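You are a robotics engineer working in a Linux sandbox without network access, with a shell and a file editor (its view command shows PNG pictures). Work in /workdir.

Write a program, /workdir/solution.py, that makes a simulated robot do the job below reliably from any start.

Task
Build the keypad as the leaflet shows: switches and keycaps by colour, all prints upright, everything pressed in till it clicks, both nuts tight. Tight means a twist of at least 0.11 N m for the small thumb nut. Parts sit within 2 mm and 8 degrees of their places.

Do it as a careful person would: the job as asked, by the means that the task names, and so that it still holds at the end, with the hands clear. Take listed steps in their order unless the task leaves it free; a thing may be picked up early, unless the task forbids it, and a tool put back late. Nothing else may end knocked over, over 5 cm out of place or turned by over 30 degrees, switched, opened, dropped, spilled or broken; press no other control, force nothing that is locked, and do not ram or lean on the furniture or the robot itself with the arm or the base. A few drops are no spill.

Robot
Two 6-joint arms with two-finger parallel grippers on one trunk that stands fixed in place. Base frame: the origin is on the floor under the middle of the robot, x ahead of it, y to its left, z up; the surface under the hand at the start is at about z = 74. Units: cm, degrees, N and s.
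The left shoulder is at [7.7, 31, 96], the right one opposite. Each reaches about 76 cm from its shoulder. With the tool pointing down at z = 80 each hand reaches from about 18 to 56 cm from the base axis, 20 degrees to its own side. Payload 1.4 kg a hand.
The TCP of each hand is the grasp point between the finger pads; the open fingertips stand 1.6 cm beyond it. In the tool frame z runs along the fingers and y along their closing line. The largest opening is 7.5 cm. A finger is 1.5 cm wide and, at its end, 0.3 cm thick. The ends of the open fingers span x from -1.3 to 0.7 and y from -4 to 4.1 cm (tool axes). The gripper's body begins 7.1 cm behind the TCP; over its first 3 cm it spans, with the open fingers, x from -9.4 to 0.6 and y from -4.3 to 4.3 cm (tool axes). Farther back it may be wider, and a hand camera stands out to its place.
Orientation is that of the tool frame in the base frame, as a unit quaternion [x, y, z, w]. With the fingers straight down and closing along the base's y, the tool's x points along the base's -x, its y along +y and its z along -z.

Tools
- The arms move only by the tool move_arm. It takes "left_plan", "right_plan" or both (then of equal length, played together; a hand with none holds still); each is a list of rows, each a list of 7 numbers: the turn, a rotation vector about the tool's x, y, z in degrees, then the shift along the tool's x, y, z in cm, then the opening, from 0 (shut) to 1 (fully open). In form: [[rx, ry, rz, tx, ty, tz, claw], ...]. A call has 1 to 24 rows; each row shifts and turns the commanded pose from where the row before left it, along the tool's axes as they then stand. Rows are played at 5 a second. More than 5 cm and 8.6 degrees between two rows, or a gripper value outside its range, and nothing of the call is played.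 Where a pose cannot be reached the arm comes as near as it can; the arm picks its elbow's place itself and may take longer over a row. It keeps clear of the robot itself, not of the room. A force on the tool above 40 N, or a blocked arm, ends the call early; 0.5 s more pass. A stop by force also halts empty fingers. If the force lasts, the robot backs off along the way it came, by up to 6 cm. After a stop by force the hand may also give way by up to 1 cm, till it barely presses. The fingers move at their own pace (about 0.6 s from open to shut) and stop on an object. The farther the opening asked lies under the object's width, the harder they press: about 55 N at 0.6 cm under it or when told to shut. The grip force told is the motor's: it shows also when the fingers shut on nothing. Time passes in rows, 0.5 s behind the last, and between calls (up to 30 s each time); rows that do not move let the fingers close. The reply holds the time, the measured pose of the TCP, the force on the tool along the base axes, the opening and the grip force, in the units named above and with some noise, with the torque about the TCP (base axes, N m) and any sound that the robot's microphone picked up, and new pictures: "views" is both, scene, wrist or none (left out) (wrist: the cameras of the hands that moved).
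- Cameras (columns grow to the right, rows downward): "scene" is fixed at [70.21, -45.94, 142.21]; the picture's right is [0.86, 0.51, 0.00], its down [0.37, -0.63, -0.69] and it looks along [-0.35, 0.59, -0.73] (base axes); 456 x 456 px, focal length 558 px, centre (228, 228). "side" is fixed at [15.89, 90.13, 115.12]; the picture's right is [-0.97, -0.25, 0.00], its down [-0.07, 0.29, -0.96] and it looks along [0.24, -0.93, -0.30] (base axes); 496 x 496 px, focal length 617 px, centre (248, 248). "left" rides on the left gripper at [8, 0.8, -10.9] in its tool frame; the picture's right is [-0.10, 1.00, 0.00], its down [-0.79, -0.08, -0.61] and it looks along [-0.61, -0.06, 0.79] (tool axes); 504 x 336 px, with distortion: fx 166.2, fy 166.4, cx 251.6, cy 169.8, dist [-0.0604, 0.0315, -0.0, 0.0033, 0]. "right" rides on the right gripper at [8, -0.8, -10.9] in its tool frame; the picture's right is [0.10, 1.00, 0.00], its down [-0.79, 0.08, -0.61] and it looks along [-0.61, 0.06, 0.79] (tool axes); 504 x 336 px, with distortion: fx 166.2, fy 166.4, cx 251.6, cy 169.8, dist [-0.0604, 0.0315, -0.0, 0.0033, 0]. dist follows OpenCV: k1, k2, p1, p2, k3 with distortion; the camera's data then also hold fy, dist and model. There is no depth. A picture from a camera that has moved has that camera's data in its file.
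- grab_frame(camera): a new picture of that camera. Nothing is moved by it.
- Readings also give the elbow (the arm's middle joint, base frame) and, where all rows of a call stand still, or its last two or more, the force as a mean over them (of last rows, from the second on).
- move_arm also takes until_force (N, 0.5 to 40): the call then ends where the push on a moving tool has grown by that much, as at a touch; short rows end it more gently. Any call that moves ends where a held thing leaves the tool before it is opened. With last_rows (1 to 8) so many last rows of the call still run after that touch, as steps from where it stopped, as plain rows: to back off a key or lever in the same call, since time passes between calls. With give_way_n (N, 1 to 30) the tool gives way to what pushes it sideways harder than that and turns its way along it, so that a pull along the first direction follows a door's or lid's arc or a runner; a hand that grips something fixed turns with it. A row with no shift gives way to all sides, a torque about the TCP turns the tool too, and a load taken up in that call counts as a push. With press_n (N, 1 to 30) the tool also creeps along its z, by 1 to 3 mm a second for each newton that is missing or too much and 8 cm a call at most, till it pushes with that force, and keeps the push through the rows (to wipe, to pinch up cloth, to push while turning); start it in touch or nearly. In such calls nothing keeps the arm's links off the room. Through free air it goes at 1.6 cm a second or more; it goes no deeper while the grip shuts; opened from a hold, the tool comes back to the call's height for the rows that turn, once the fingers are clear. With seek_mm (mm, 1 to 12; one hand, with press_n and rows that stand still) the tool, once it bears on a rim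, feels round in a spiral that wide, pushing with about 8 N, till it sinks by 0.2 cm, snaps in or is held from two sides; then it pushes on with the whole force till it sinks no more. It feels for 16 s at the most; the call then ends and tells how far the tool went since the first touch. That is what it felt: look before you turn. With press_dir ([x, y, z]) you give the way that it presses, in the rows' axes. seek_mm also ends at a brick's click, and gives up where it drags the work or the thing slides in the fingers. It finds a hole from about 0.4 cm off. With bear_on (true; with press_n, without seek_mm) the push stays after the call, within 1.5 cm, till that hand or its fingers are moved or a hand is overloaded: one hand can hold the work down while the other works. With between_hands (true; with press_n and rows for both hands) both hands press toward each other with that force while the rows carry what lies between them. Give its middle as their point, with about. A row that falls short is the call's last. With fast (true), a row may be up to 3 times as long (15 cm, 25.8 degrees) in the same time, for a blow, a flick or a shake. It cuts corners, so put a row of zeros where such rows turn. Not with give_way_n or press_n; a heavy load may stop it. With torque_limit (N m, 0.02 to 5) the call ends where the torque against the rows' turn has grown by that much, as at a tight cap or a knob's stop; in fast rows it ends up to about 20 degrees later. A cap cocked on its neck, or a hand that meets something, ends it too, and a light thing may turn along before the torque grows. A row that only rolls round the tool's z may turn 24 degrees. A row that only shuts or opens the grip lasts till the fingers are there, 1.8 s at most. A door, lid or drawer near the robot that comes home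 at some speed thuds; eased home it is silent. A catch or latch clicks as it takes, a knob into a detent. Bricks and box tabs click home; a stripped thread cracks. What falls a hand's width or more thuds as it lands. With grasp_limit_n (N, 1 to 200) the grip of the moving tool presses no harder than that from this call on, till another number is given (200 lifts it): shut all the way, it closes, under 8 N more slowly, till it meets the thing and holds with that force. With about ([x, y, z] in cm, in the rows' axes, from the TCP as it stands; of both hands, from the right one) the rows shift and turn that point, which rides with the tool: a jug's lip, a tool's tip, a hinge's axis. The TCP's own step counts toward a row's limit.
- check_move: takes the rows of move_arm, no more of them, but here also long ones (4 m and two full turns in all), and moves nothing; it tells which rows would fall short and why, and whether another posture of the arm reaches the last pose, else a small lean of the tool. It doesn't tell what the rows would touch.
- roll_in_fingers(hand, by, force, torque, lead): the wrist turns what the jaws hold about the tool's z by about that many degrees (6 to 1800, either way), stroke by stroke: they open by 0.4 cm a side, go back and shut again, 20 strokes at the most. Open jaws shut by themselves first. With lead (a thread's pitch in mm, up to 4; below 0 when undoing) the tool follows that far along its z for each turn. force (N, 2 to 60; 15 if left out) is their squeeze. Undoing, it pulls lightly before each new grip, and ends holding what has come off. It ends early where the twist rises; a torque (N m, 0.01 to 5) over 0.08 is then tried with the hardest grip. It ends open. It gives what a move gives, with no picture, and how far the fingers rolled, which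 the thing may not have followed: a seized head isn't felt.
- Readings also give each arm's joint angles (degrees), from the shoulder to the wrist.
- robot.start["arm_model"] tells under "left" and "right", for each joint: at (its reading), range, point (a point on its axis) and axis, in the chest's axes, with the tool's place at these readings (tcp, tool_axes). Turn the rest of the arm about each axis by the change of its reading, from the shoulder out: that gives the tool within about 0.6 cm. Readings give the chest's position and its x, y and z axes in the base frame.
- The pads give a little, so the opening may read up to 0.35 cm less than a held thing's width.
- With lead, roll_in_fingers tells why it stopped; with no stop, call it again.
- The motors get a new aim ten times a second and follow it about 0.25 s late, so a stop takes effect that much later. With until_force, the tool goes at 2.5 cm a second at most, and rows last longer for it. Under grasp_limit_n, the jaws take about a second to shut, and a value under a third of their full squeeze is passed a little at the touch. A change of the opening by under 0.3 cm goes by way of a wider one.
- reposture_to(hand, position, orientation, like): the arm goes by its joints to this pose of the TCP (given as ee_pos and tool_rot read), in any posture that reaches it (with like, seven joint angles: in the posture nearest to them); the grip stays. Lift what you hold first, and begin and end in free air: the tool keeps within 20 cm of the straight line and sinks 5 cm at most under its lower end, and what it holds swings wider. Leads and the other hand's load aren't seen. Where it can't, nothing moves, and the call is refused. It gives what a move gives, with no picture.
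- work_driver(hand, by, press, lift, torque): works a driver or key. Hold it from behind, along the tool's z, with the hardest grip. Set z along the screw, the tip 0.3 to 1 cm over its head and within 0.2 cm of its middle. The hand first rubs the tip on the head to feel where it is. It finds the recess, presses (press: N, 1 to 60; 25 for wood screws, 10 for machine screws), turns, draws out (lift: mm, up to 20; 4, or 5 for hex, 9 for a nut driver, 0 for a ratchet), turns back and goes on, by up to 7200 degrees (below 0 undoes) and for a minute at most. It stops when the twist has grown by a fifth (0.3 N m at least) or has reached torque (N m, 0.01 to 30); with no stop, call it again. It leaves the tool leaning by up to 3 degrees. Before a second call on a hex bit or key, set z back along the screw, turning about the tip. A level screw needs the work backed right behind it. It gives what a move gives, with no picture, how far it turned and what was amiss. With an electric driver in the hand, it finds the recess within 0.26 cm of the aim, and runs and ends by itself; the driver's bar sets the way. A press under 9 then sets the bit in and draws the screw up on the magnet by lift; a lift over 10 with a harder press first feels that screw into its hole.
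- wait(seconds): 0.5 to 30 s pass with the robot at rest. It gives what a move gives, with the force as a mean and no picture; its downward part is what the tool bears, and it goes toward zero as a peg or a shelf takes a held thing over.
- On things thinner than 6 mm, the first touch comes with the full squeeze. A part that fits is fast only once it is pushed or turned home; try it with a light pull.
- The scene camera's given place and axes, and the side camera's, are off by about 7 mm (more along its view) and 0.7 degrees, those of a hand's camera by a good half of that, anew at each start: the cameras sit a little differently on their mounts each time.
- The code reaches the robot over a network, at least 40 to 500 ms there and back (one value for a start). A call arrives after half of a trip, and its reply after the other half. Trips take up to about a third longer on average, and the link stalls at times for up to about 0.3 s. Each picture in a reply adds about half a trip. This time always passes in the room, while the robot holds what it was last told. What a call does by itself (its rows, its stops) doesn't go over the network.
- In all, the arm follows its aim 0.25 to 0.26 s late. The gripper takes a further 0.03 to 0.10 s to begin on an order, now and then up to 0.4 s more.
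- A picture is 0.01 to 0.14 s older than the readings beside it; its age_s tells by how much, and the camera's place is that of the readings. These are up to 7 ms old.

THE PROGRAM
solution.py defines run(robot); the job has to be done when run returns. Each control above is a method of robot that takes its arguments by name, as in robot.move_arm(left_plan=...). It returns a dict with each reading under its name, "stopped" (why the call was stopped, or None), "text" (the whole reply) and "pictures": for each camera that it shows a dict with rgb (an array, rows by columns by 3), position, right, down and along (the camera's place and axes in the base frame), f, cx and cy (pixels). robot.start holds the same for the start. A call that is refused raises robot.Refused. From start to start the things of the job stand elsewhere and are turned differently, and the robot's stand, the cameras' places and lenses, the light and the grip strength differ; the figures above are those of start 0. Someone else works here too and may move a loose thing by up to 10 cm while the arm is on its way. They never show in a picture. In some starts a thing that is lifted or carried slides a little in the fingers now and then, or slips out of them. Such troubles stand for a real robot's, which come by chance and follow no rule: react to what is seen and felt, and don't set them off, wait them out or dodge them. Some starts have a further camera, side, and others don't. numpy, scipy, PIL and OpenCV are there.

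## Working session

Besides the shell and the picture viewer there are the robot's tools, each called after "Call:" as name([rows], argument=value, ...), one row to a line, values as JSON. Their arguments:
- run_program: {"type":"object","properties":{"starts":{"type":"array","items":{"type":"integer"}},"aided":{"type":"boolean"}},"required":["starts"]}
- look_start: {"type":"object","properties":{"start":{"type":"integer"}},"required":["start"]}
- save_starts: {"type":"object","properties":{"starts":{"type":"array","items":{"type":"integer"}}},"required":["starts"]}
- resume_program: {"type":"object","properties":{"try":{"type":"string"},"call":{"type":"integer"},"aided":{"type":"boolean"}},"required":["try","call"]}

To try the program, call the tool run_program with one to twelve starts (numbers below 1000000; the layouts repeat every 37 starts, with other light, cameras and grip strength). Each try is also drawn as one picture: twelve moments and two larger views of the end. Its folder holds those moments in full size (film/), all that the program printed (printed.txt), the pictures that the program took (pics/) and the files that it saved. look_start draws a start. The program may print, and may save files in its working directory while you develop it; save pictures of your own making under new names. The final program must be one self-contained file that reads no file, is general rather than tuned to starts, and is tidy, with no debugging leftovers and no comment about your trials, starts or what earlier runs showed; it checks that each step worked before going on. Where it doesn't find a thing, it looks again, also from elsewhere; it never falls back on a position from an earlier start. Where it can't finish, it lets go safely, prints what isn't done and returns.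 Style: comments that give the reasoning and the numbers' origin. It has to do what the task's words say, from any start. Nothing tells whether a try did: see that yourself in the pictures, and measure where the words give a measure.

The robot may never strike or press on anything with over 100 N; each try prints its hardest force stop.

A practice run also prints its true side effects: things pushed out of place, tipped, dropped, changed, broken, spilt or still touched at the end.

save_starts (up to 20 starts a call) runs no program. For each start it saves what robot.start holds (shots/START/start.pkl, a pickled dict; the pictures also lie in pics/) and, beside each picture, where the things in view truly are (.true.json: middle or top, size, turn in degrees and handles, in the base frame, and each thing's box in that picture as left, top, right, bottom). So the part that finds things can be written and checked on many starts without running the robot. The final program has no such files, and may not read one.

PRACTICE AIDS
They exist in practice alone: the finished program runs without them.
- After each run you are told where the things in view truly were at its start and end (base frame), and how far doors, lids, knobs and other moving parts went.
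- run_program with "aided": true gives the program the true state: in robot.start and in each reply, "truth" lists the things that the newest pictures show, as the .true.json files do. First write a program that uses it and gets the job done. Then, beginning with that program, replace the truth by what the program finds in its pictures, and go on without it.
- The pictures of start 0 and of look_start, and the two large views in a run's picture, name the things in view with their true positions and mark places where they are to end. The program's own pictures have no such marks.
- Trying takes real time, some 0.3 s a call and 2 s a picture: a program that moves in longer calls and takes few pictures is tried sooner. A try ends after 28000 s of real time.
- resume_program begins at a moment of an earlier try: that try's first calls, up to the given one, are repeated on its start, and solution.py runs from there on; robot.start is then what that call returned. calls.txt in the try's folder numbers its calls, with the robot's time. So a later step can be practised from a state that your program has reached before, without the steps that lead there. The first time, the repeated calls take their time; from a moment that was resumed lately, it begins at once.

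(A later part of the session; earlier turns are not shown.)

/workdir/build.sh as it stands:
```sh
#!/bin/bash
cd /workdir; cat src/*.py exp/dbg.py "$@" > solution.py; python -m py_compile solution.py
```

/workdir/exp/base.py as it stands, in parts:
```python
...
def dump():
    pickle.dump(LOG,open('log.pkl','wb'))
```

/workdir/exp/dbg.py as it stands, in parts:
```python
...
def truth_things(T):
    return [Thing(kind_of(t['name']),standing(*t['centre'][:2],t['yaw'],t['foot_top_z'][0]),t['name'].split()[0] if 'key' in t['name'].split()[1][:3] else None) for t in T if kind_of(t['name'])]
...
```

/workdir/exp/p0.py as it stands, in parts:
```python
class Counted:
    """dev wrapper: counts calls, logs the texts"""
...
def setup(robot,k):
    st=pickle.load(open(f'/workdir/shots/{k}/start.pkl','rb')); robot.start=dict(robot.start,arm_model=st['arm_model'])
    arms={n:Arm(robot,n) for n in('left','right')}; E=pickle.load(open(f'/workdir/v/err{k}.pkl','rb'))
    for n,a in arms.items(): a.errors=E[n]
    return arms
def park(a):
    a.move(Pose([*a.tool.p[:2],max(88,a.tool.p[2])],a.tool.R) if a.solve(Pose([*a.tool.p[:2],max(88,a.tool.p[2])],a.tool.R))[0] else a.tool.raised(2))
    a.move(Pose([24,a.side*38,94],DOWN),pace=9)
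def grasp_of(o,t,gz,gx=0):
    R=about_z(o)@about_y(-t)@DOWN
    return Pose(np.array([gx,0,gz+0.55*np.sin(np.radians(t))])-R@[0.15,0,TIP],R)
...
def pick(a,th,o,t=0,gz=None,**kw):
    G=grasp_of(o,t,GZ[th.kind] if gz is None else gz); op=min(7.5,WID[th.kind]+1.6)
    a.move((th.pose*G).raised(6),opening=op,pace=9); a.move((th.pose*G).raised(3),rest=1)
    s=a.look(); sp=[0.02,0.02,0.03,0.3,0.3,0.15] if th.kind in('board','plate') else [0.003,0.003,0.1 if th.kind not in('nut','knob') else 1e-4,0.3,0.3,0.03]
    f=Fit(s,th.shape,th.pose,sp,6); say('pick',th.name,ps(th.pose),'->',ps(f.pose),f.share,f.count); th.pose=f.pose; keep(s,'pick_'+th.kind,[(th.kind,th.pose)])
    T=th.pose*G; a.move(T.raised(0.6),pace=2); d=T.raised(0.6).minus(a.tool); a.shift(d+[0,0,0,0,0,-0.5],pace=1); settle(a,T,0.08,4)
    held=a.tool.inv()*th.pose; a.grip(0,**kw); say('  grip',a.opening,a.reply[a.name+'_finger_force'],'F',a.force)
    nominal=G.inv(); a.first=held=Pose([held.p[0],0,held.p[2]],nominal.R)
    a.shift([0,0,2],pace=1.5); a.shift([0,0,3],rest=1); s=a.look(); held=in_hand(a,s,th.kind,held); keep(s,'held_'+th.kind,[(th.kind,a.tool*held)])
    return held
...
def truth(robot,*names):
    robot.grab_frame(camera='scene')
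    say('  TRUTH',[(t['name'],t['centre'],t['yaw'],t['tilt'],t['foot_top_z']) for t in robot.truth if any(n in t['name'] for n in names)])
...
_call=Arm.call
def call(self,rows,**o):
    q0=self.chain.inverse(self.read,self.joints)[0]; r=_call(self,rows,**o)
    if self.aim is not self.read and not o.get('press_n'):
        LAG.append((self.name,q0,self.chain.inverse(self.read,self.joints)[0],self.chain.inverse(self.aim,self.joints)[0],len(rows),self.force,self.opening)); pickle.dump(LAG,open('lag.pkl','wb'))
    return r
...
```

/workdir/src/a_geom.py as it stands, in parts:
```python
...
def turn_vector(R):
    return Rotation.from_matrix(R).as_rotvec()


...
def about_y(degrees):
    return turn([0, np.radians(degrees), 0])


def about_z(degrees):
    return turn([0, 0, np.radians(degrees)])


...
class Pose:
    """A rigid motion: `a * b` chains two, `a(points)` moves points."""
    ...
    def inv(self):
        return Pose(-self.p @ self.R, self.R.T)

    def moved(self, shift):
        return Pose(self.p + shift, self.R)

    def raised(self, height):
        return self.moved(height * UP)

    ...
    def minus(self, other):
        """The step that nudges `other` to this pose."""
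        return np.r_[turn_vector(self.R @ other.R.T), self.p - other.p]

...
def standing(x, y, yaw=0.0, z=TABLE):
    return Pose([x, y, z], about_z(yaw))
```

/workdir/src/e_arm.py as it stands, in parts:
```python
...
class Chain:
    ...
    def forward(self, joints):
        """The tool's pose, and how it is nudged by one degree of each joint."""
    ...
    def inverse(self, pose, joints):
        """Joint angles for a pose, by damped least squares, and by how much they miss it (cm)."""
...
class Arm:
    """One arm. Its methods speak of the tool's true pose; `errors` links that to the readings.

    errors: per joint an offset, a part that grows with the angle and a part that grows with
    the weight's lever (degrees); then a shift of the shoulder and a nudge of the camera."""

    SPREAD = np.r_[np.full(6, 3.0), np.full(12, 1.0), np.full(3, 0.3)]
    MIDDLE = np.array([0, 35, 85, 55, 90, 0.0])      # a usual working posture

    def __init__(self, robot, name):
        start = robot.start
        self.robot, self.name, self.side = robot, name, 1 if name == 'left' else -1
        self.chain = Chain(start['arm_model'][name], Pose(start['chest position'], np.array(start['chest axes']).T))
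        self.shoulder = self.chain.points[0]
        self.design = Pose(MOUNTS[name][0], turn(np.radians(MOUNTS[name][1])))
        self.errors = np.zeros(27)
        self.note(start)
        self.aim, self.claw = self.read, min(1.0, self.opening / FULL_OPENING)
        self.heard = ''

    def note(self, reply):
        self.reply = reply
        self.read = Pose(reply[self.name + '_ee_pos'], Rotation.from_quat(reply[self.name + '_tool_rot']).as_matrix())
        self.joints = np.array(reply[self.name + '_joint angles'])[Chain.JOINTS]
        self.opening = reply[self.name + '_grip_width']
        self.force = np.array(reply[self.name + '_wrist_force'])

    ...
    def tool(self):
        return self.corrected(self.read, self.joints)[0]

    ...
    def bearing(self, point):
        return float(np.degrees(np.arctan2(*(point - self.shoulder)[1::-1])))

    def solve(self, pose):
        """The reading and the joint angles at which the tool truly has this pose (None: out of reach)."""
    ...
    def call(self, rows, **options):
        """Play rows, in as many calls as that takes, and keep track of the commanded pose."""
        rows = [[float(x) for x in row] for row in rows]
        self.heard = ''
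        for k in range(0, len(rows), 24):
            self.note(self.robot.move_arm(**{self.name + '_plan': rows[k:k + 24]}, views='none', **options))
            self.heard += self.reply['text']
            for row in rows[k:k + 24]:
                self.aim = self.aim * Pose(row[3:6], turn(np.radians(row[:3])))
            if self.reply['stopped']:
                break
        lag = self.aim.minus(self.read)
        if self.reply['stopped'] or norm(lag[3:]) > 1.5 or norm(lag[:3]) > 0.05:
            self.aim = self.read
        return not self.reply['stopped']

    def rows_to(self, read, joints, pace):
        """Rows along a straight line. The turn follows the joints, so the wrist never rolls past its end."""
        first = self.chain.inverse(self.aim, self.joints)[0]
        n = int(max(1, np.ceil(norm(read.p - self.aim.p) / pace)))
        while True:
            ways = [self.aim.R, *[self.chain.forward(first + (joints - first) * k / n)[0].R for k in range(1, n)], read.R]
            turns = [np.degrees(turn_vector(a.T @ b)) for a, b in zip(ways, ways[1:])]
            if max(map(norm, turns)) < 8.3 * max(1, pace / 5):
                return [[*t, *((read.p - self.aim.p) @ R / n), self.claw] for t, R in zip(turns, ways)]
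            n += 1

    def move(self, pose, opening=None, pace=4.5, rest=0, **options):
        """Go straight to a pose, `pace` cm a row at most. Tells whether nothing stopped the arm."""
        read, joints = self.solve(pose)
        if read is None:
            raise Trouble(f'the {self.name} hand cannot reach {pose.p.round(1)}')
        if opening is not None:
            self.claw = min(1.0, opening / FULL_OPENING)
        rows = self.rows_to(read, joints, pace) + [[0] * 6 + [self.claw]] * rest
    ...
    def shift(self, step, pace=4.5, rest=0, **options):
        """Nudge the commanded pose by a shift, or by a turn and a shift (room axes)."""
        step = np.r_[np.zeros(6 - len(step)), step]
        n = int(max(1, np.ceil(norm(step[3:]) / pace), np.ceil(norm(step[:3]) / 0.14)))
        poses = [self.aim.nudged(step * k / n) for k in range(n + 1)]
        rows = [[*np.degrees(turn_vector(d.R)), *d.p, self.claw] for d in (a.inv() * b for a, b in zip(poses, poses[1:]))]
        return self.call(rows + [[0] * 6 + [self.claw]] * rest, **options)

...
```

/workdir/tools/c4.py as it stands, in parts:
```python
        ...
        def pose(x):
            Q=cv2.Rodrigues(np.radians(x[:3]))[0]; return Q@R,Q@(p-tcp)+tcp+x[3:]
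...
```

```bash
cd /workdir
python - <<'E'
p='/workdir/src/e_arm.py'; s=open(p).read()
s=s.replace("""        self.heard = ''

    def note""","""        self.heard = ''
        self.band = np.array([-self.BAND, self.BAND])

    def note""")
s=s.replace("""    MIDDLE = np""","""    BAND = np.array([0.2, 0.7, 0.45, 0.25, 0.28, 0.35])     # degrees that friction leaves each joint behind
    MIDDLE = np""")
s=s.replace("""        self.opening = reply""","""        self.joints = self.chain.inverse(self.read, self.joints)[0]     # the pose is read more finely
        self.opening = reply""")
a=s.index("        lag = self.aim.minus"); b=s.index("    def rows_to")
s=s[:a]+'''        if self.reply['stopped']:
            self.aim = self.read
        return not self.reply['stopped']

    @property
    def lag(self):
        """How far each joint stands behind its command."""
        return self.chain.inverse(self.aim, self.joints)[0] - self.joints

    def play(self, path, **options):
        """Command a row of joint angles."""
        poses = [self.aim] + [self.chain.forward(joints)[0] for joints in path]
        steps = [a.inv() * b for a, b in zip(poses, poses[1:])]
        return self.call([[*np.degrees(turn_vector(d.R)), *d.p, self.claw] for d in steps], **options)

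    def steer(self, pose, rows=1, learn=0.6):
        """One step to a near pose. Each joint that has to move is commanded past its goal by
        its dead band, and that band is learnt from where the joint ends up."""
        miss, lag = self.solve(pose)[1] - self.joints, self.lag
        moves, way = abs(miss) > 0.07, (miss > 0).astype(int)
        lead = np.where(moves, self.band[way, range(6)], lag)
        self.play([self.joints + lead + moves * miss * (k + 1) / rows for k in range(rows)])
        self.band[way, range(6)] += learn * moves * (self.lag - lead)

'''+s[b:]
open(p,'w').write(s)
E
cat > exp/p5.py <<'E'
def run(robot):
    robot=Counted(robot); k=15 if abs(robot.truth[0]['centre'][0]-41)<0.2 else 8
    arms=setup(robot,k); OUT=[]; rng=np.random.default_rng(1); B=truth_things(robot.truth)[0].pose
    park(arms['left']); park(arms['right'])
    for a in arms.values():
        for x,yaw in((-3,-90),(2,0)):
            T=standing(*B([x*a.side,0,0])[:2],yaw*a.side,74+1.75)*grasp_of(0,0,0)
            a.move(T.raised(6),opening=0)
            for k in range(6):
                H=T.moved([*rng.normal(0,0.5,2),3]); a.move(H.raised(1.5).moved([*rng.normal(0,0.5,2),0])); E=[]
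                for i in range(5): a.steer(H); E.append(a.tool.minus(H))
                for i in range(4): G=H.raised(-0.25*(i+1)); a.steer(G); E.append(a.tool.minus(G))
                OUT.append(('steer',a.name,x,np.array(E),a.band.copy()))
            a.move(T.raised(1)); a.move(T.raised(-0.5),pace=0.5)
            for d in([0,0,-1],[0,0,-1],[0.7,0,-1],[-1.4,0,0],[0.7,0.7,-1],[0,-1.4,0],[0,0.7,-1],[0,0,2]):
                a.shift(d,pace=0.5,rest=4); OUT.append(('press',a.name,a.joints,a.lag,np.array(a.reply[a.name+'_mean force']),np.array(a.reply[a.name+'_torque']),a.tool.minus(T),a.aim.minus(a.read)))
            a.move(T.raised(6),pace=1)
        park(a)
    pickle.dump(OUT,open('out.pkl','wb'))
E
./build.sh exp/p0.py exp/p5.py
```

```text
(no output)
```

Call:
run_program(starts=[15,8], aided=true)

```text
start 15: the program crashed; ended at 82 s after 76 calls; force stops 0; side effects: none; picture: runs/013_start15/film.png
truly, at the start (base frame, cm): keypad base middle [41.0, -2.2, 75.7], turned -90.0 degrees; keypad circuit board middle [27.7, 7.4, 76.2], turned -81.0 degrees; switch plate middle [29.3, -12.7, 75.4], turned -96.0 degrees; small thumb nut middle [56.5, 7.9, 74.5], turned -74.0 degrees; black knob middle [23.9, 18.9, 74.7], turned -78.0 degrees; small thumb nut middle [48.0, -16.8, 74.5], turned 115.0 degrees; black knob middle [54.5, -23.8, 74.7], turned -69.0 degrees; blue display module middle [56.1, -8.4, 74.6], turned 72.0 degrees; purple controller module middle [53.5, 2.7, 74.8], turned -84.0 degrees; blue key switch middle [52.5, 15.1, 74.8], turned -92.0 degrees; blue keycap middle [51.5, -5.8, 74.5], turned -174.0 degrees; green key switch middle [37.5, 11.6, 74.8], turned -26.0 degrees; green keycap middle [54.1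, -13.8, 74.5], turned -106.0 degrees; yellow key switch middle [51.5, 19.4, 74.8], turned -38.0 degrees; yellow keycap middle [38.0, -14.3, 74.5], turned 73.0 degrees; orange key switch middle [47.5, -2.3, 74.8], turned -116.0 degrees
truly, at the end (base frame, cm): keypad base middle [41.0, -2.2, 75.7], turned -90.0 degrees; keypad circuit board middle [27.7, 7.4, 76.2], turned -81.0 degrees; switch plate middle [29.3, -12.7, 75.4], turned -96.0 degrees; small thumb nut middle [56.5, 7.9, 74.5], turned -74.0 degrees; black knob middle [23.9, 18.9, 74.7], turned -78.0 degrees; small thumb nut middle [48.0, -16.8, 74.5], turned 115.0 degrees; black knob middle [54.5, -23.8, 74.7], turned -69.0 degrees; blue display module middle [56.1, -8.4, 74.6], turned 72.0 degrees; purple controller module middle [53.5, 2.7, 74.8], turned -84.0 degrees; blue key switch middle [52.5, 15.1, 74.8], turned -92.0 degrees; blue keycap middle [51.5, -5.8, 74.5], turned -174.0 degrees; green key switch middle [37.5, 11.6, 74.8], turned -26.0 degrees; green keycap middle [54.1, -13.8, 74.5], turned -106.0 degrees; yellow key switch middle [51.5, 19.4, 74.8], turned -38.0 degrees; yellow keycap middle [38.0, -14.3, 74.5], turned 73.0 degrees; orange key switch middle [47.5, -2.3, 74.8], turned -116.0 degrees
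Traceback (most recent call last):
  File "solution.py", line 738, in run
    a.move(T.raised(6),opening=0)
    ~~~~~~^^^^^^^^^^^^^^^^^^^^^^^
  File "solution.py", line 510, in move
    raise Trouble(f'the {self.name} hand cannot reach {pose.p.round(1)}')
<run_path>.Trouble: the left hand cannot reach [41.2 -4.2 83.4]

start 8: the program crashed; ended at 144 s after 150 calls; force stops 0; side effects: none; picture: runs/013_start8/film.png
truly, at the start (base frame, cm): keypad base middle [42.0, 6.9, 75.7], turned -85.0 degrees; keypad circuit board middle [29.0, 18.3, 76.2], turned -90.0 degrees; switch plate middle [28.3, -7.0, 75.4], turned -86.0 degrees; small thumb nut middle [56.5, 24.2, 74.5], turned 45.0 degrees; black knob middle [23.0, 16.6, 74.7], turned 112.0 degrees; small thumb nut middle [58.2, -17.0, 74.5], turned 173.0 degrees; black knob middle [52.9, 11.1, 74.7], turned 81.0 degrees; blue display module middle [30.6, 6.1, 74.6], turned 69.0 degrees; purple controller module middle [53.7, 2.8, 74.8], turned -1.0 degrees; blue key switch middle [52.4, 26.1, 74.8], turned -102.0 degrees; blue keycap middle [50.2, -2.1, 74.5], turned 27.0 degrees; green key switch middle [34.8, 15.2, 74.8], turned -172.0 degrees; green keycap middle [48.8, 4.7, 74.5], turned -84.0 degrees; yellow key switch middle [48.2, 23.5, 74.8], turned -68.0 degrees; yellow keycap middle [35.3, 3.1, 74.5], turned -105.0 degrees; orange key switch middle [36.6, 19.3, 74.8], turned -139.0 degrees
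truly, at the end (base frame, cm): keypad base middle [42.0, 6.9, 75.7], turned -85.0 degrees; keypad circuit board middle [29.0, 18.3, 76.2], turned -90.0 degrees; switch plate middle [28.3, -7.0, 75.4], turned -86.0 degrees; small thumb nut middle [56.5, 24.2, 74.5], turned 45.0 degrees; black knob middle [23.0, 16.6, 74.7], turned 112.0 degrees; small thumb nut middle [58.2, -17.0, 74.5], turned 173.0 degrees; black knob middle [52.9, 11.1, 74.7], turned 81.0 degrees; blue display module middle [30.6, 6.1, 74.6], turned 69.0 degrees; purple controller module middle [53.7, 2.8, 74.8], turned -1.0 degrees; blue key switch middle [52.4, 26.1, 74.8], turned -102.0 degrees; blue keycap middle [50.2, -2.1, 74.5], turned 27.0 degrees; green key switch middle [34.8, 15.2, 74.8], turned -172.0 degrees; green keycap middle [48.8, 4.7, 74.5], turned -84.0 degrees; yellow key switch middle [48.2, 23.5, 74.8], turned -68.0 degrees; yellow keycap middle [35.3, 3.1, 74.5], turned -105.0 degrees; orange key switch middle [36.6, 19.3, 74.8], turned -139.0 degrees
Traceback (most recent call last):
  File "solution.py", line 738, in run
    a.move(T.raised(6),opening=0)
    ~~~~~~^^^^^^^^^^^^^^^^^^^^^^^
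  File "solution.py", line 510, in move
    raise Trouble(f'the {self.name} hand cannot reach {pose.p.round(1)}')
<run_path>.Trouble: the right hand cannot reach [42.3  4.1 83.4]
```

```bash
cd /workdir; python - <<'E'
p='/workdir/src/e_arm.py'; s=open(p).read()
s=s.replace('''    def call(self''','''    def leant(self, pose):
        """The pose with the fingers leaning away from the shoulder as far as it takes to reach it."""
        outward = about_z(self.bearing(pose.p))
        for lean in range(0, 65, 8):
            leaning = Pose(pose.p, outward @ about_y(-lean) @ outward.T @ pose.R)
            if self.solve(leaning)[0]:
                return leaning
        return pose

    def call(self''')
open(p,'w').write(s)
p='/workdir/exp/p5.py'; s=open(p).read()
s=s.replace("((-3,-90),(2,0))","((-1,-90),(-4,-30))").replace("a.move(T.raised(6),opening=0)","a.move(a.leant(T.raised(6)),opening=0)").replace("a.move(T.raised(6),pace=1)","a.move(a.leant(T.raised(6)),pace=1)").replace("0.5,2),3])","0.5,2),2.2])").replace("        park(a)\n","        pickle.dump(OUT,open('out.pkl','wb')); park(a)\n")
open(p,'w').write(s)
p='/workdir/exp/p0.py'; s=open(p).read()
a=s.index("    a.move(Pose([*a.tool.p[:2],max(88"); b=s.index("    a.move(Pose([24,")
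s=s[:a]+"    a.move(a.leant(Pose([*a.tool.p[:2],max(86,a.tool.p[2])],a.tool.R)))\n"+s[b:]
s=s.replace("a.move((th.pose*G).raised(6),opening=op,pace=9)","a.move(a.leant((th.pose*G).raised(6)),opening=op,pace=9)").replace("a.shift([0,0,2],pace=1.5); a.shift([0,0,3],rest=1)","a.move(T.raised(2),pace=1.5); a.move(a.leant(T.raised(5)),rest=1)")
open(p,'w').write(s)
E
./build.sh exp/p0.py exp/p5.py
```

```text
(no output)
```

Call:
run_program(starts=[15,8], aided=true)

```text
start 15: the program ran to its end; ended at 320 s after 296 calls; force stops 0; side effects: none; picture: runs/014_start15/film.png
truly, at the start (base frame, cm): keypad base middle [41.0, -2.2, 75.7], turned -90.0 degrees; keypad circuit board middle [27.7, 7.4, 76.2], turned -81.0 degrees; switch plate middle [29.3, -12.7, 75.4], turned -96.0 degrees; small thumb nut middle [56.5, 7.9, 74.5], turned -74.0 degrees; black knob middle [23.9, 18.9, 74.7], turned -78.0 degrees; small thumb nut middle [48.0, -16.8, 74.5], turned 115.0 degrees; black knob middle [54.5, -23.8, 74.7], turned -69.0 degrees; blue display module middle [56.1, -8.4, 74.6], turned 72.0 degrees; purple controller module middle [53.5, 2.7, 74.8], turned -84.0 degrees; blue key switch middle [52.5, 15.1, 74.8], turned -92.0 degrees; blue keycap middle [51.5, -5.8, 74.5], turned -174.0 degrees; green key switch middle [37.5, 11.6, 74.8], turned -26.0 degrees; green keycap middle [54.1, -13.8, 74.5], turned -106.0 degrees; yellow key switch middle [51.5, 19.4, 74.8], turned -38.0 degrees; yellow keycap middle [38.0, -14.3, 74.5], turned 73.0 degrees; orange key switch middle [47.5, -2.3, 74.8], turned -116.0 degrees
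truly, at the end (base frame, cm): keypad base middle [41.0, -2.2, 75.7], turned -90.0 degrees; keypad circuit board middle [27.7, 7.4, 76.2], turned -81.0 degrees; switch plate middle [29.3, -12.7, 75.4], turned -96.0 degrees; small thumb nut middle [56.5, 7.9, 74.5], turned -74.0 degrees; black knob middle [23.9, 18.9, 74.7], turned -78.0 degrees; small thumb nut middle [48.0, -16.8, 74.5], turned 115.0 degrees; black knob middle [54.5, -23.8, 74.7], turned -69.0 degrees; blue display module middle [56.1, -8.4, 74.6], turned 72.0 degrees; purple controller module middle [53.5, 2.7, 74.8], turned -84.0 degrees; blue key switch middle [52.5, 15.1, 74.8], turned -92.0 degrees; blue keycap middle [51.5, -5.8, 74.5], turned -174.0 degrees; green key switch middle [37.5, 11.6, 74.8], turned -26.0 degrees; green keycap middle [54.1, -13.8, 74.5], turned -106.0 degrees; yellow key switch middle [51.5, 19.4, 74.8], turned -38.0 degrees; yellow keycap middle [38.0, -14.3, 74.5], turned 73.0 degrees; orange key switch middle [47.5, -2.3, 74.8], turned -116.0 degrees

start 8: the program crashed; ended at 146 s after 151 calls; force stops 0; side effects: none; picture: runs/014_start8/film.png
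truly, at the start (base frame, cm): keypad base middle [42.0, 6.9, 75.7], turned -85.0 degrees; keypad circuit board middle [29.0, 18.3, 76.2], turned -90.0 degrees; switch plate middle [28.3, -7.0, 75.4], turned -86.0 degrees; small thumb nut middle [56.5, 24.2, 74.5], turned 45.0 degrees; black knob middle [23.0, 16.6, 74.7], turned 112.0 degrees; small thumb nut middle [58.2, -17.0, 74.5], turned 173.0 degrees; black knob middle [52.9, 11.1, 74.7], turned 81.0 degrees; blue display module middle [30.6, 6.1, 74.6], turned 69.0 degrees; purple controller module middle [53.7, 2.8, 74.8], turned -1.0 degrees; blue key switch middle [52.4, 26.1, 74.8], turned -102.0 degrees; blue keycap middle [50.2, -2.1, 74.5], turned 27.0 degrees; green key switch middle [34.8, 15.2, 74.8], turned -172.0 degrees; green keycap middle [48.8, 4.7, 74.5], turned -84.0 degrees; yellow key switch middle [48.2, 23.5, 74.8], turned -68.0 degrees; yellow keycap middle [35.3, 3.1, 74.5], turned -105.0 degrees; orange key switch middle [36.6, 19.3, 74.8], turned -139.0 degrees
truly, at the end (base frame, cm): keypad base middle [42.0, 6.9, 75.7], turned -85.0 degrees; keypad circuit board middle [29.0, 18.3, 76.2], turned -90.0 degrees; switch plate middle [28.3, -7.0, 75.4], turned -86.0 degrees; small thumb nut middle [56.5, 24.2, 74.5], turned 45.0 degrees; black knob middle [23.0, 16.6, 74.7], turned 112.0 degrees; small thumb nut middle [58.2, -17.0, 74.5], turned 173.0 degrees; black knob middle [52.9, 11.1, 74.7], turned 81.0 degrees; blue display module middle [30.6, 6.1, 74.6], turned 69.0 degrees; purple controller module middle [53.7, 2.8, 74.8], turned -1.0 degrees; blue key switch middle [52.4, 26.1, 74.8], turned -102.0 degrees; blue keycap middle [50.2, -2.1, 74.5], turned 27.0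 degrees; green key switch middle [34.8, 15.2, 74.8], turned -172.0 degrees; green keycap middle [48.8, 4.7, 74.5], turned -84.0 degrees; yellow key switch middle [48.2, 23.5, 74.8], turned -68.0 degrees; yellow keycap middle [35.3, 3.1, 74.5], turned -105.0 degrees; orange key switch middle [36.6, 19.3, 74.8], turned -139.0 degrees
Traceback (most recent call last):
  File "solution.py", line 749, in run
    H=T.moved([*rng.normal(0,0.5,2),2.2]); a.move(H.raised(1.5).moved([*rng.normal(0,0.5,2),0])); E=[]
                                           ~~~~~~^^^^^^^^^^^^^^^^^^^^^^^^^^^^^^^^^^^^^^^^^^^^^^^
  File "solution.py", line 519, in move
    raise Trouble(f'the {self.name} hand cannot reach {pose.p.round(1)}')
<run_path>.Trouble: the right hand cannot reach [42.5  6.1 81. ]
```

```bash
cd /workdir; ls; ls runs | tail -20; wc -l src/*.py exp/*.py tools/*.py
```

```text
__pycache__
build.sh
exp
pics
runs
shots
solution.py
src
start0
tools
v
004_start15
005_start0
006_start0
006_start15
006_start29
006_start8
007_start0
008_start15
009_start15
010_start0
010_start15
010_start8
011_start15
011_start8
012_start15
013_start15
013_start8
014_start15
014_start8
   90 src/a_geom.py
   85 src/b_shapes.py
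   39 src/c_parts.py
  136 src/d_shot.py
  214 src/e_arm.py
   79 src/f_world.py
   50 exp/base.py
   16 exp/dbg.py
   19 exp/e1.py
   28 exp/e2.py
   28 exp/e3.py
   23 exp/kin.py
   80 exp/p0.py
   20 exp/p1.py
   18 exp/p2.py
   18 exp/p3.py
   36 exp/p4.py
   19 exp/p5.py
   12 tools/ba0.py
   15 tools/ba1.py
   19 tools/c1.py
   10 tools/c2.py
   16 tools/c3.py
   48 tools/c4.py
   22 tools/c5.py
   13 tools/c6.py
    8 tools/c7.py
   21 tools/c8.py
   12 tools/c9.py
   19 tools/cal1.py
   56 tools/common.py
   65 tools/dims.py
   32 tools/err.py
   43 tools/fing.py
   14 tools/lagplot.py
    8 tools/lib.py
   22 tools/mont.py
   19 tools/reach.py
    6 tools/t1.py
   16 tools/tab.py
 1494 total
```

```bash
cd /workdir; cat src/a_geom.py src/b_shapes.py src/c_parts.py
```

```text
import re

import cv2
import numpy as np
from scipy import ndimage
from scipy.spatial.transform import Rotation

TABLE = 74.0            # height of the table top, from the task
UP = np.array([0.0, 0.0, 1.0])


class Trouble(Exception):
    """A step did not work out."""


# ---------------------------------------------------------------- poses

def turn(vector):
    """Rotation matrix of a rotation vector (radians)."""
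    return cv2.Rodrigues(np.asarray(vector, float))[0]


def turn_vector(R):
    return Rotation.from_matrix(R).as_rotvec()


def about_x(degrees):
    return turn([np.radians(degrees), 0, 0])


def about_y(degrees):
    return turn([0, np.radians(degrees), 0])


def about_z(degrees):
    return turn([0, 0, np.radians(degrees)])


def wrap(degrees, period=360.0):
    return (degrees + period / 2) % period - period / 2


def norm(v):
    return float(np.linalg.norm(v))


def unit(v):
    return v / np.linalg.norm(v, axis=-1, keepdims=True)


class Pose:
    """A rigid motion: `a * b` chains two, `a(points)` moves points."""

    def __init__(self, p=(0, 0, 0), R=np.eye(3)):
        self.p, self.R = np.array(p, float), np.array(R, float)

    def __mul__(self, other):
        return Pose(self(other.p), self.R @ other.R)

    def __call__(self, points):
        return np.asarray(points, float) @ self.R.T + self.p

    def inv(self):
        return Pose(-self.p @ self.R, self.R.T)

    def moved(self, shift):
        return Pose(self.p + shift, self.R)

    def raised(self, height):
        return self.moved(height * UP)

    def nudged(self, step):
        """Turned about its own origin by step[:3], then shifted by step[3:] (outer axes)."""
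        return Pose(self.p + step[3:], turn(step[:3]) @ self.R)

    def minus(self, other):
        """The step that nudges `other` to this pose."""
        return np.r_[turn_vector(self.R @ other.R.T), self.p - other.p]

    @property
    def yaw(self):
        return float(np.degrees(np.arctan2(self.R[1, 0], self.R[0, 0])))

    @property
    def tilt(self):
        return float(np.degrees(np.arccos(np.clip(self.R[2, 2], -1, 1))))


def standing(x, y, yaw=0.0, z=TABLE):
    return Pose([x, y, z], about_z(yaw))


# ---------------------------------------------------------------- shapes

EDGE_STEP = 0.2         # cm between edge samples: two to three pixels in a near picture


def rectangle(x, y, z, w, h):
    return np.array([[x + i * w / 2, y + j * h / 2, z] for i, j in ((-1, -1), (1, -1), (1, 1), (-1, 1))])


def circle(x, y, z, r, n=20):
    a = np.arange(n) * 2 * np.pi / n
    return np.c_[x + r * np.cos(a), y + r * np.sin(a), np.full(n, z)]


def edge_samples(a, b, normal1, normal2, outline_only):
    """Rows of (point, direction, the two faces' normals, flag) along one edge.
    Long edges keep clear of their corners, which blur rounds off."""
    length = norm(b - a)
    n = max(1, int(length / (EDGE_STEP * (2 if length > 5 else 1))) - 1)
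    places = np.linspace(EDGE_STEP, length - EDGE_STEP, n) / length if n > 1 else [0.5]
    return [np.r_[a + s * (b - a), (b - a) / length, normal1, normal2, outline_only] for s in places]


def solid(*rings, edges='outline'):
    """A convex body through level rings of corners, from the bottom up. edges: 'outline'
    (its silhouette shows), 'top' (the top's rim shows too) or 'none' (it only hides things)."""
    n = len(rings[0])
    sides = [unit(np.cross(np.roll(lo, -1, 0) - lo, hi - lo)) for lo, hi in zip(rings, rings[1:])]
    faces = [np.tile(-UP, (n, 1)), *sides, np.tile(UP, (n, 1))]
    normals = np.vstack([-UP, UP, *sides])
    offsets = np.sum(normals * np.vstack([rings[0][0], rings[-1][0], *rings[:-1]]), 1)
    samples = []
    for k, ring in enumerate(rings if edges != 'none' else ()):
        last = k == len(rings) - 1
        for i in range(n):
            samples += edge_samples(ring[i], ring[(i + 1) % n], faces[k][i], faces[k + 1][i],
                                    not (last and edges == 'top'))
            if not last and norm(rings[k + 1][i] - ring[i]) > 2 * EDGE_STEP:
                samples += edge_samples(ring[i], rings[k + 1][i], sides[k][i - 1], sides[k][i], True)
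    return Shape(samples, [(normals, offsets, np.vstack(rings))])


def mark(ring):
    """The border of a hole or a print on a level face."""
    return Shape([s for a, b in zip(ring, np.roll(ring, -1, 0)) for s in edge_samples(a, b, UP, UP, False)], [])


class Shape:
    """What a thing shows in a picture: samples along its edges, and convex bodies that hide them."""

    def __init__(self, samples, bodies):
        self.samples, self.bodies = np.array(samples, float).reshape(-1, 13), bodies

    def __add__(self, other):
        return Shape(np.vstack([self.samples, other.samples]), self.bodies + other.bodies)

    def at(self, pose):
        s = self.samples
        moved = np.c_[pose(s[:, :3]), (s[:, 3:12].reshape(-1, 3) @ pose.R.T).reshape(-1, 9), s[:, 12]]
        return Shape(moved, [(n @ pose.R.T, d + n @ pose.R.T @ pose.p, pose(c)) for n, d, c in self.bodies])

    def hiding(self):
        return Shape([], self.bodies)

    def corners(self):
        return np.vstack([c for _, _, c in self.bodies])

    def hides(self, points, eye, skin=0.02):
        """Which lines from the points to the eye pass through a body (shrunk by skin)?"""
        hidden = np.zeros(len(points), bool)
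        for normals, offsets, _ in self.bodies:
            room = offsets - skin - points @ normals.T
            pace = (eye - points) @ normals.T
            at = room / np.where(abs(pace) < 1e-9, 1e-9, pace)
            hidden |= np.where(pace < 0, at, 0).max(1, initial=0) < np.where(pace >= 0, at, 1).min(1, initial=1)
        return hidden

    def seen_from(self, eye):
        s = self.samples
        to_eye = eye - s[:, :3]
        front1, front2 = np.sum(to_eye * s[:, 6:9], 1) > 0, np.sum(to_eye * s[:, 9:12], 1) > 0
        s = s[(front1 != front2) | (front1 & (s[:, 12] == 0))]
        return s[~self.hides(s[:, :3], eye)]


# ---------------------------------------------------------------- the keypad's parts
LENGTH, WIDTH = 16.8, 5.6
KEYS = [(1.905 * (i - 2.5), -1.5) for i in range(6)]
STUDS = [(-7.4, -1.5), (7.4, -1.5)]
SHAFTS = [(-6.0, 1.5), (6.0, 1.5)]
def make(kind, v):
    R, C = rectangle, circle
    def join(l): return sum(l[1:], l[0])
    if kind == 'plate':
        t = 0.4
        return join([solid(R(0,0,0,LENGTH,WIDTH), R(0,0,t,LENGTH,WIDTH), edges='none'), mark(R(0,0,t,LENGTH+v[9],WIDTH+v[9])),
            *[mark(R(x,y,t,v[0],v[0])) for x,y in KEYS], *[mark(R(x,y,t,v[1],v[1])) for x,y in SHAFTS],
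            *[mark(C(x,y,t,v[2],8)) for x,y in STUDS], mark(R(v[3],1.5,t,v[4],v[5])), mark(R(v[6],1.5,t,v[7],v[8]))])
    if kind == 'board':
        t = v[0]
        return join([solid(R(0,0,0,v[5],v[6]), R(0,0,t,v[5],v[6])), *[mark(C(x,y,t,v[1],8)) for x,y in STUDS], *[mark(C(x,y,t,v[2],8)) for x,y in KEYS],
            *[solid(R(x,y,t,v[3],v[3]), R(x,y,v[4],v[3],v[3]), edges='top') + solid(C(x,y,v[4],0.3,8), C(x,y,2.1,0.3,8), edges='none') for x,y in SHAFTS]])
    if kind == 'base':
        return join([solid(R(0,0,v[0],v[1],v[2]), R(0,0,v[3],v[1],v[2])),
            *[solid(R(s*v[4],0,v[3],v[5],v[6]), R(s*v[4],0,v[7],v[5],v[6])) for s in (-1,1)],
            *[solid(C(x,y,v[3]+0.2,v[8],12), C(x,y,v[9],v[8],12)) for x,y in STUDS]])
    if kind == 'cap':
        return solid(R(0,0,0,v[0],v[0]), R(0,0,v[1],v[2],v[2]), R(0,0,v[3],v[4],v[4]))
    if kind == 'switch':
        return solid(R(0,0,0,v[0],v[0]), R(0,0,v[1],1.38,1.38)) + solid(R(0,0,v[1],v[2],v[2]), R(0,0,v[3],v[4],v[4]), edges='top') + mark(R(0,0,v[3],v[5],v[5])) + solid(R(0,0,v[3],.4,.4), R(0,0,1.5,.4,.4), edges='none')
    if kind == 'nut':
        return solid(C(0,0,v[3],v[0]), C(0,0,v[1],v[0])) + mark(C(0,0,v[4],v[2],8))
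    if kind == 'knob':
        return solid(C(0,0,0,v[0]), C(0,0,v[1],v[2])) + mark(C(0,0,v[3],v[4]))
    if kind == 'display':
        return solid(R(0,0,0,v[0],v[1]), R(0,0,v[2],v[0],v[1])) + solid(R(0,0,v[2],v[3],v[4]), R(0,0,v[5],v[3],v[4]))
    if kind == 'controller':
        return solid(R(0,0,0,v[0],v[1]), R(0,0,v[2],v[0],v[1])) + solid(R(v[10],0,v[2],v[3],v[4]), R(v[10],0,v[5],v[3],v[4])) + solid(R(v[6],0,v[5],v[7],v[8]), R(v[6],0,v[9],v[7],v[8]), edges='top')
DIMS = dict(plate=[1.4,1.28,0.21,-2.2,3.0,1.0,2.3,3.06,1.79,0], board=[0.14,0.21,0.22,1.2,0.68,16.8,5.6], base=[0.17,17.72,5.57,1.65,8.72,0.34,5.57,2.2,0.18,3.2],
    cap=[1.79,0.9,1.55,1.07,1.44], switch=[1.25,0.45,1.54,1.12,1.33,0.69], nut=[0.79,1.02,0.22,0.1,1.08], knob=[0.97,1.33,0.96,1.48,0.79],
    display=[2.91,0.87,0.6,3.92,1.83,1.22], controller=[3.0,1.7,1.13,3.35,1.72,1.23,1.33,0.66,0.83,1.47,0])
SHAPES = {k: make(k, v) for k, v in DIMS.items()}
```

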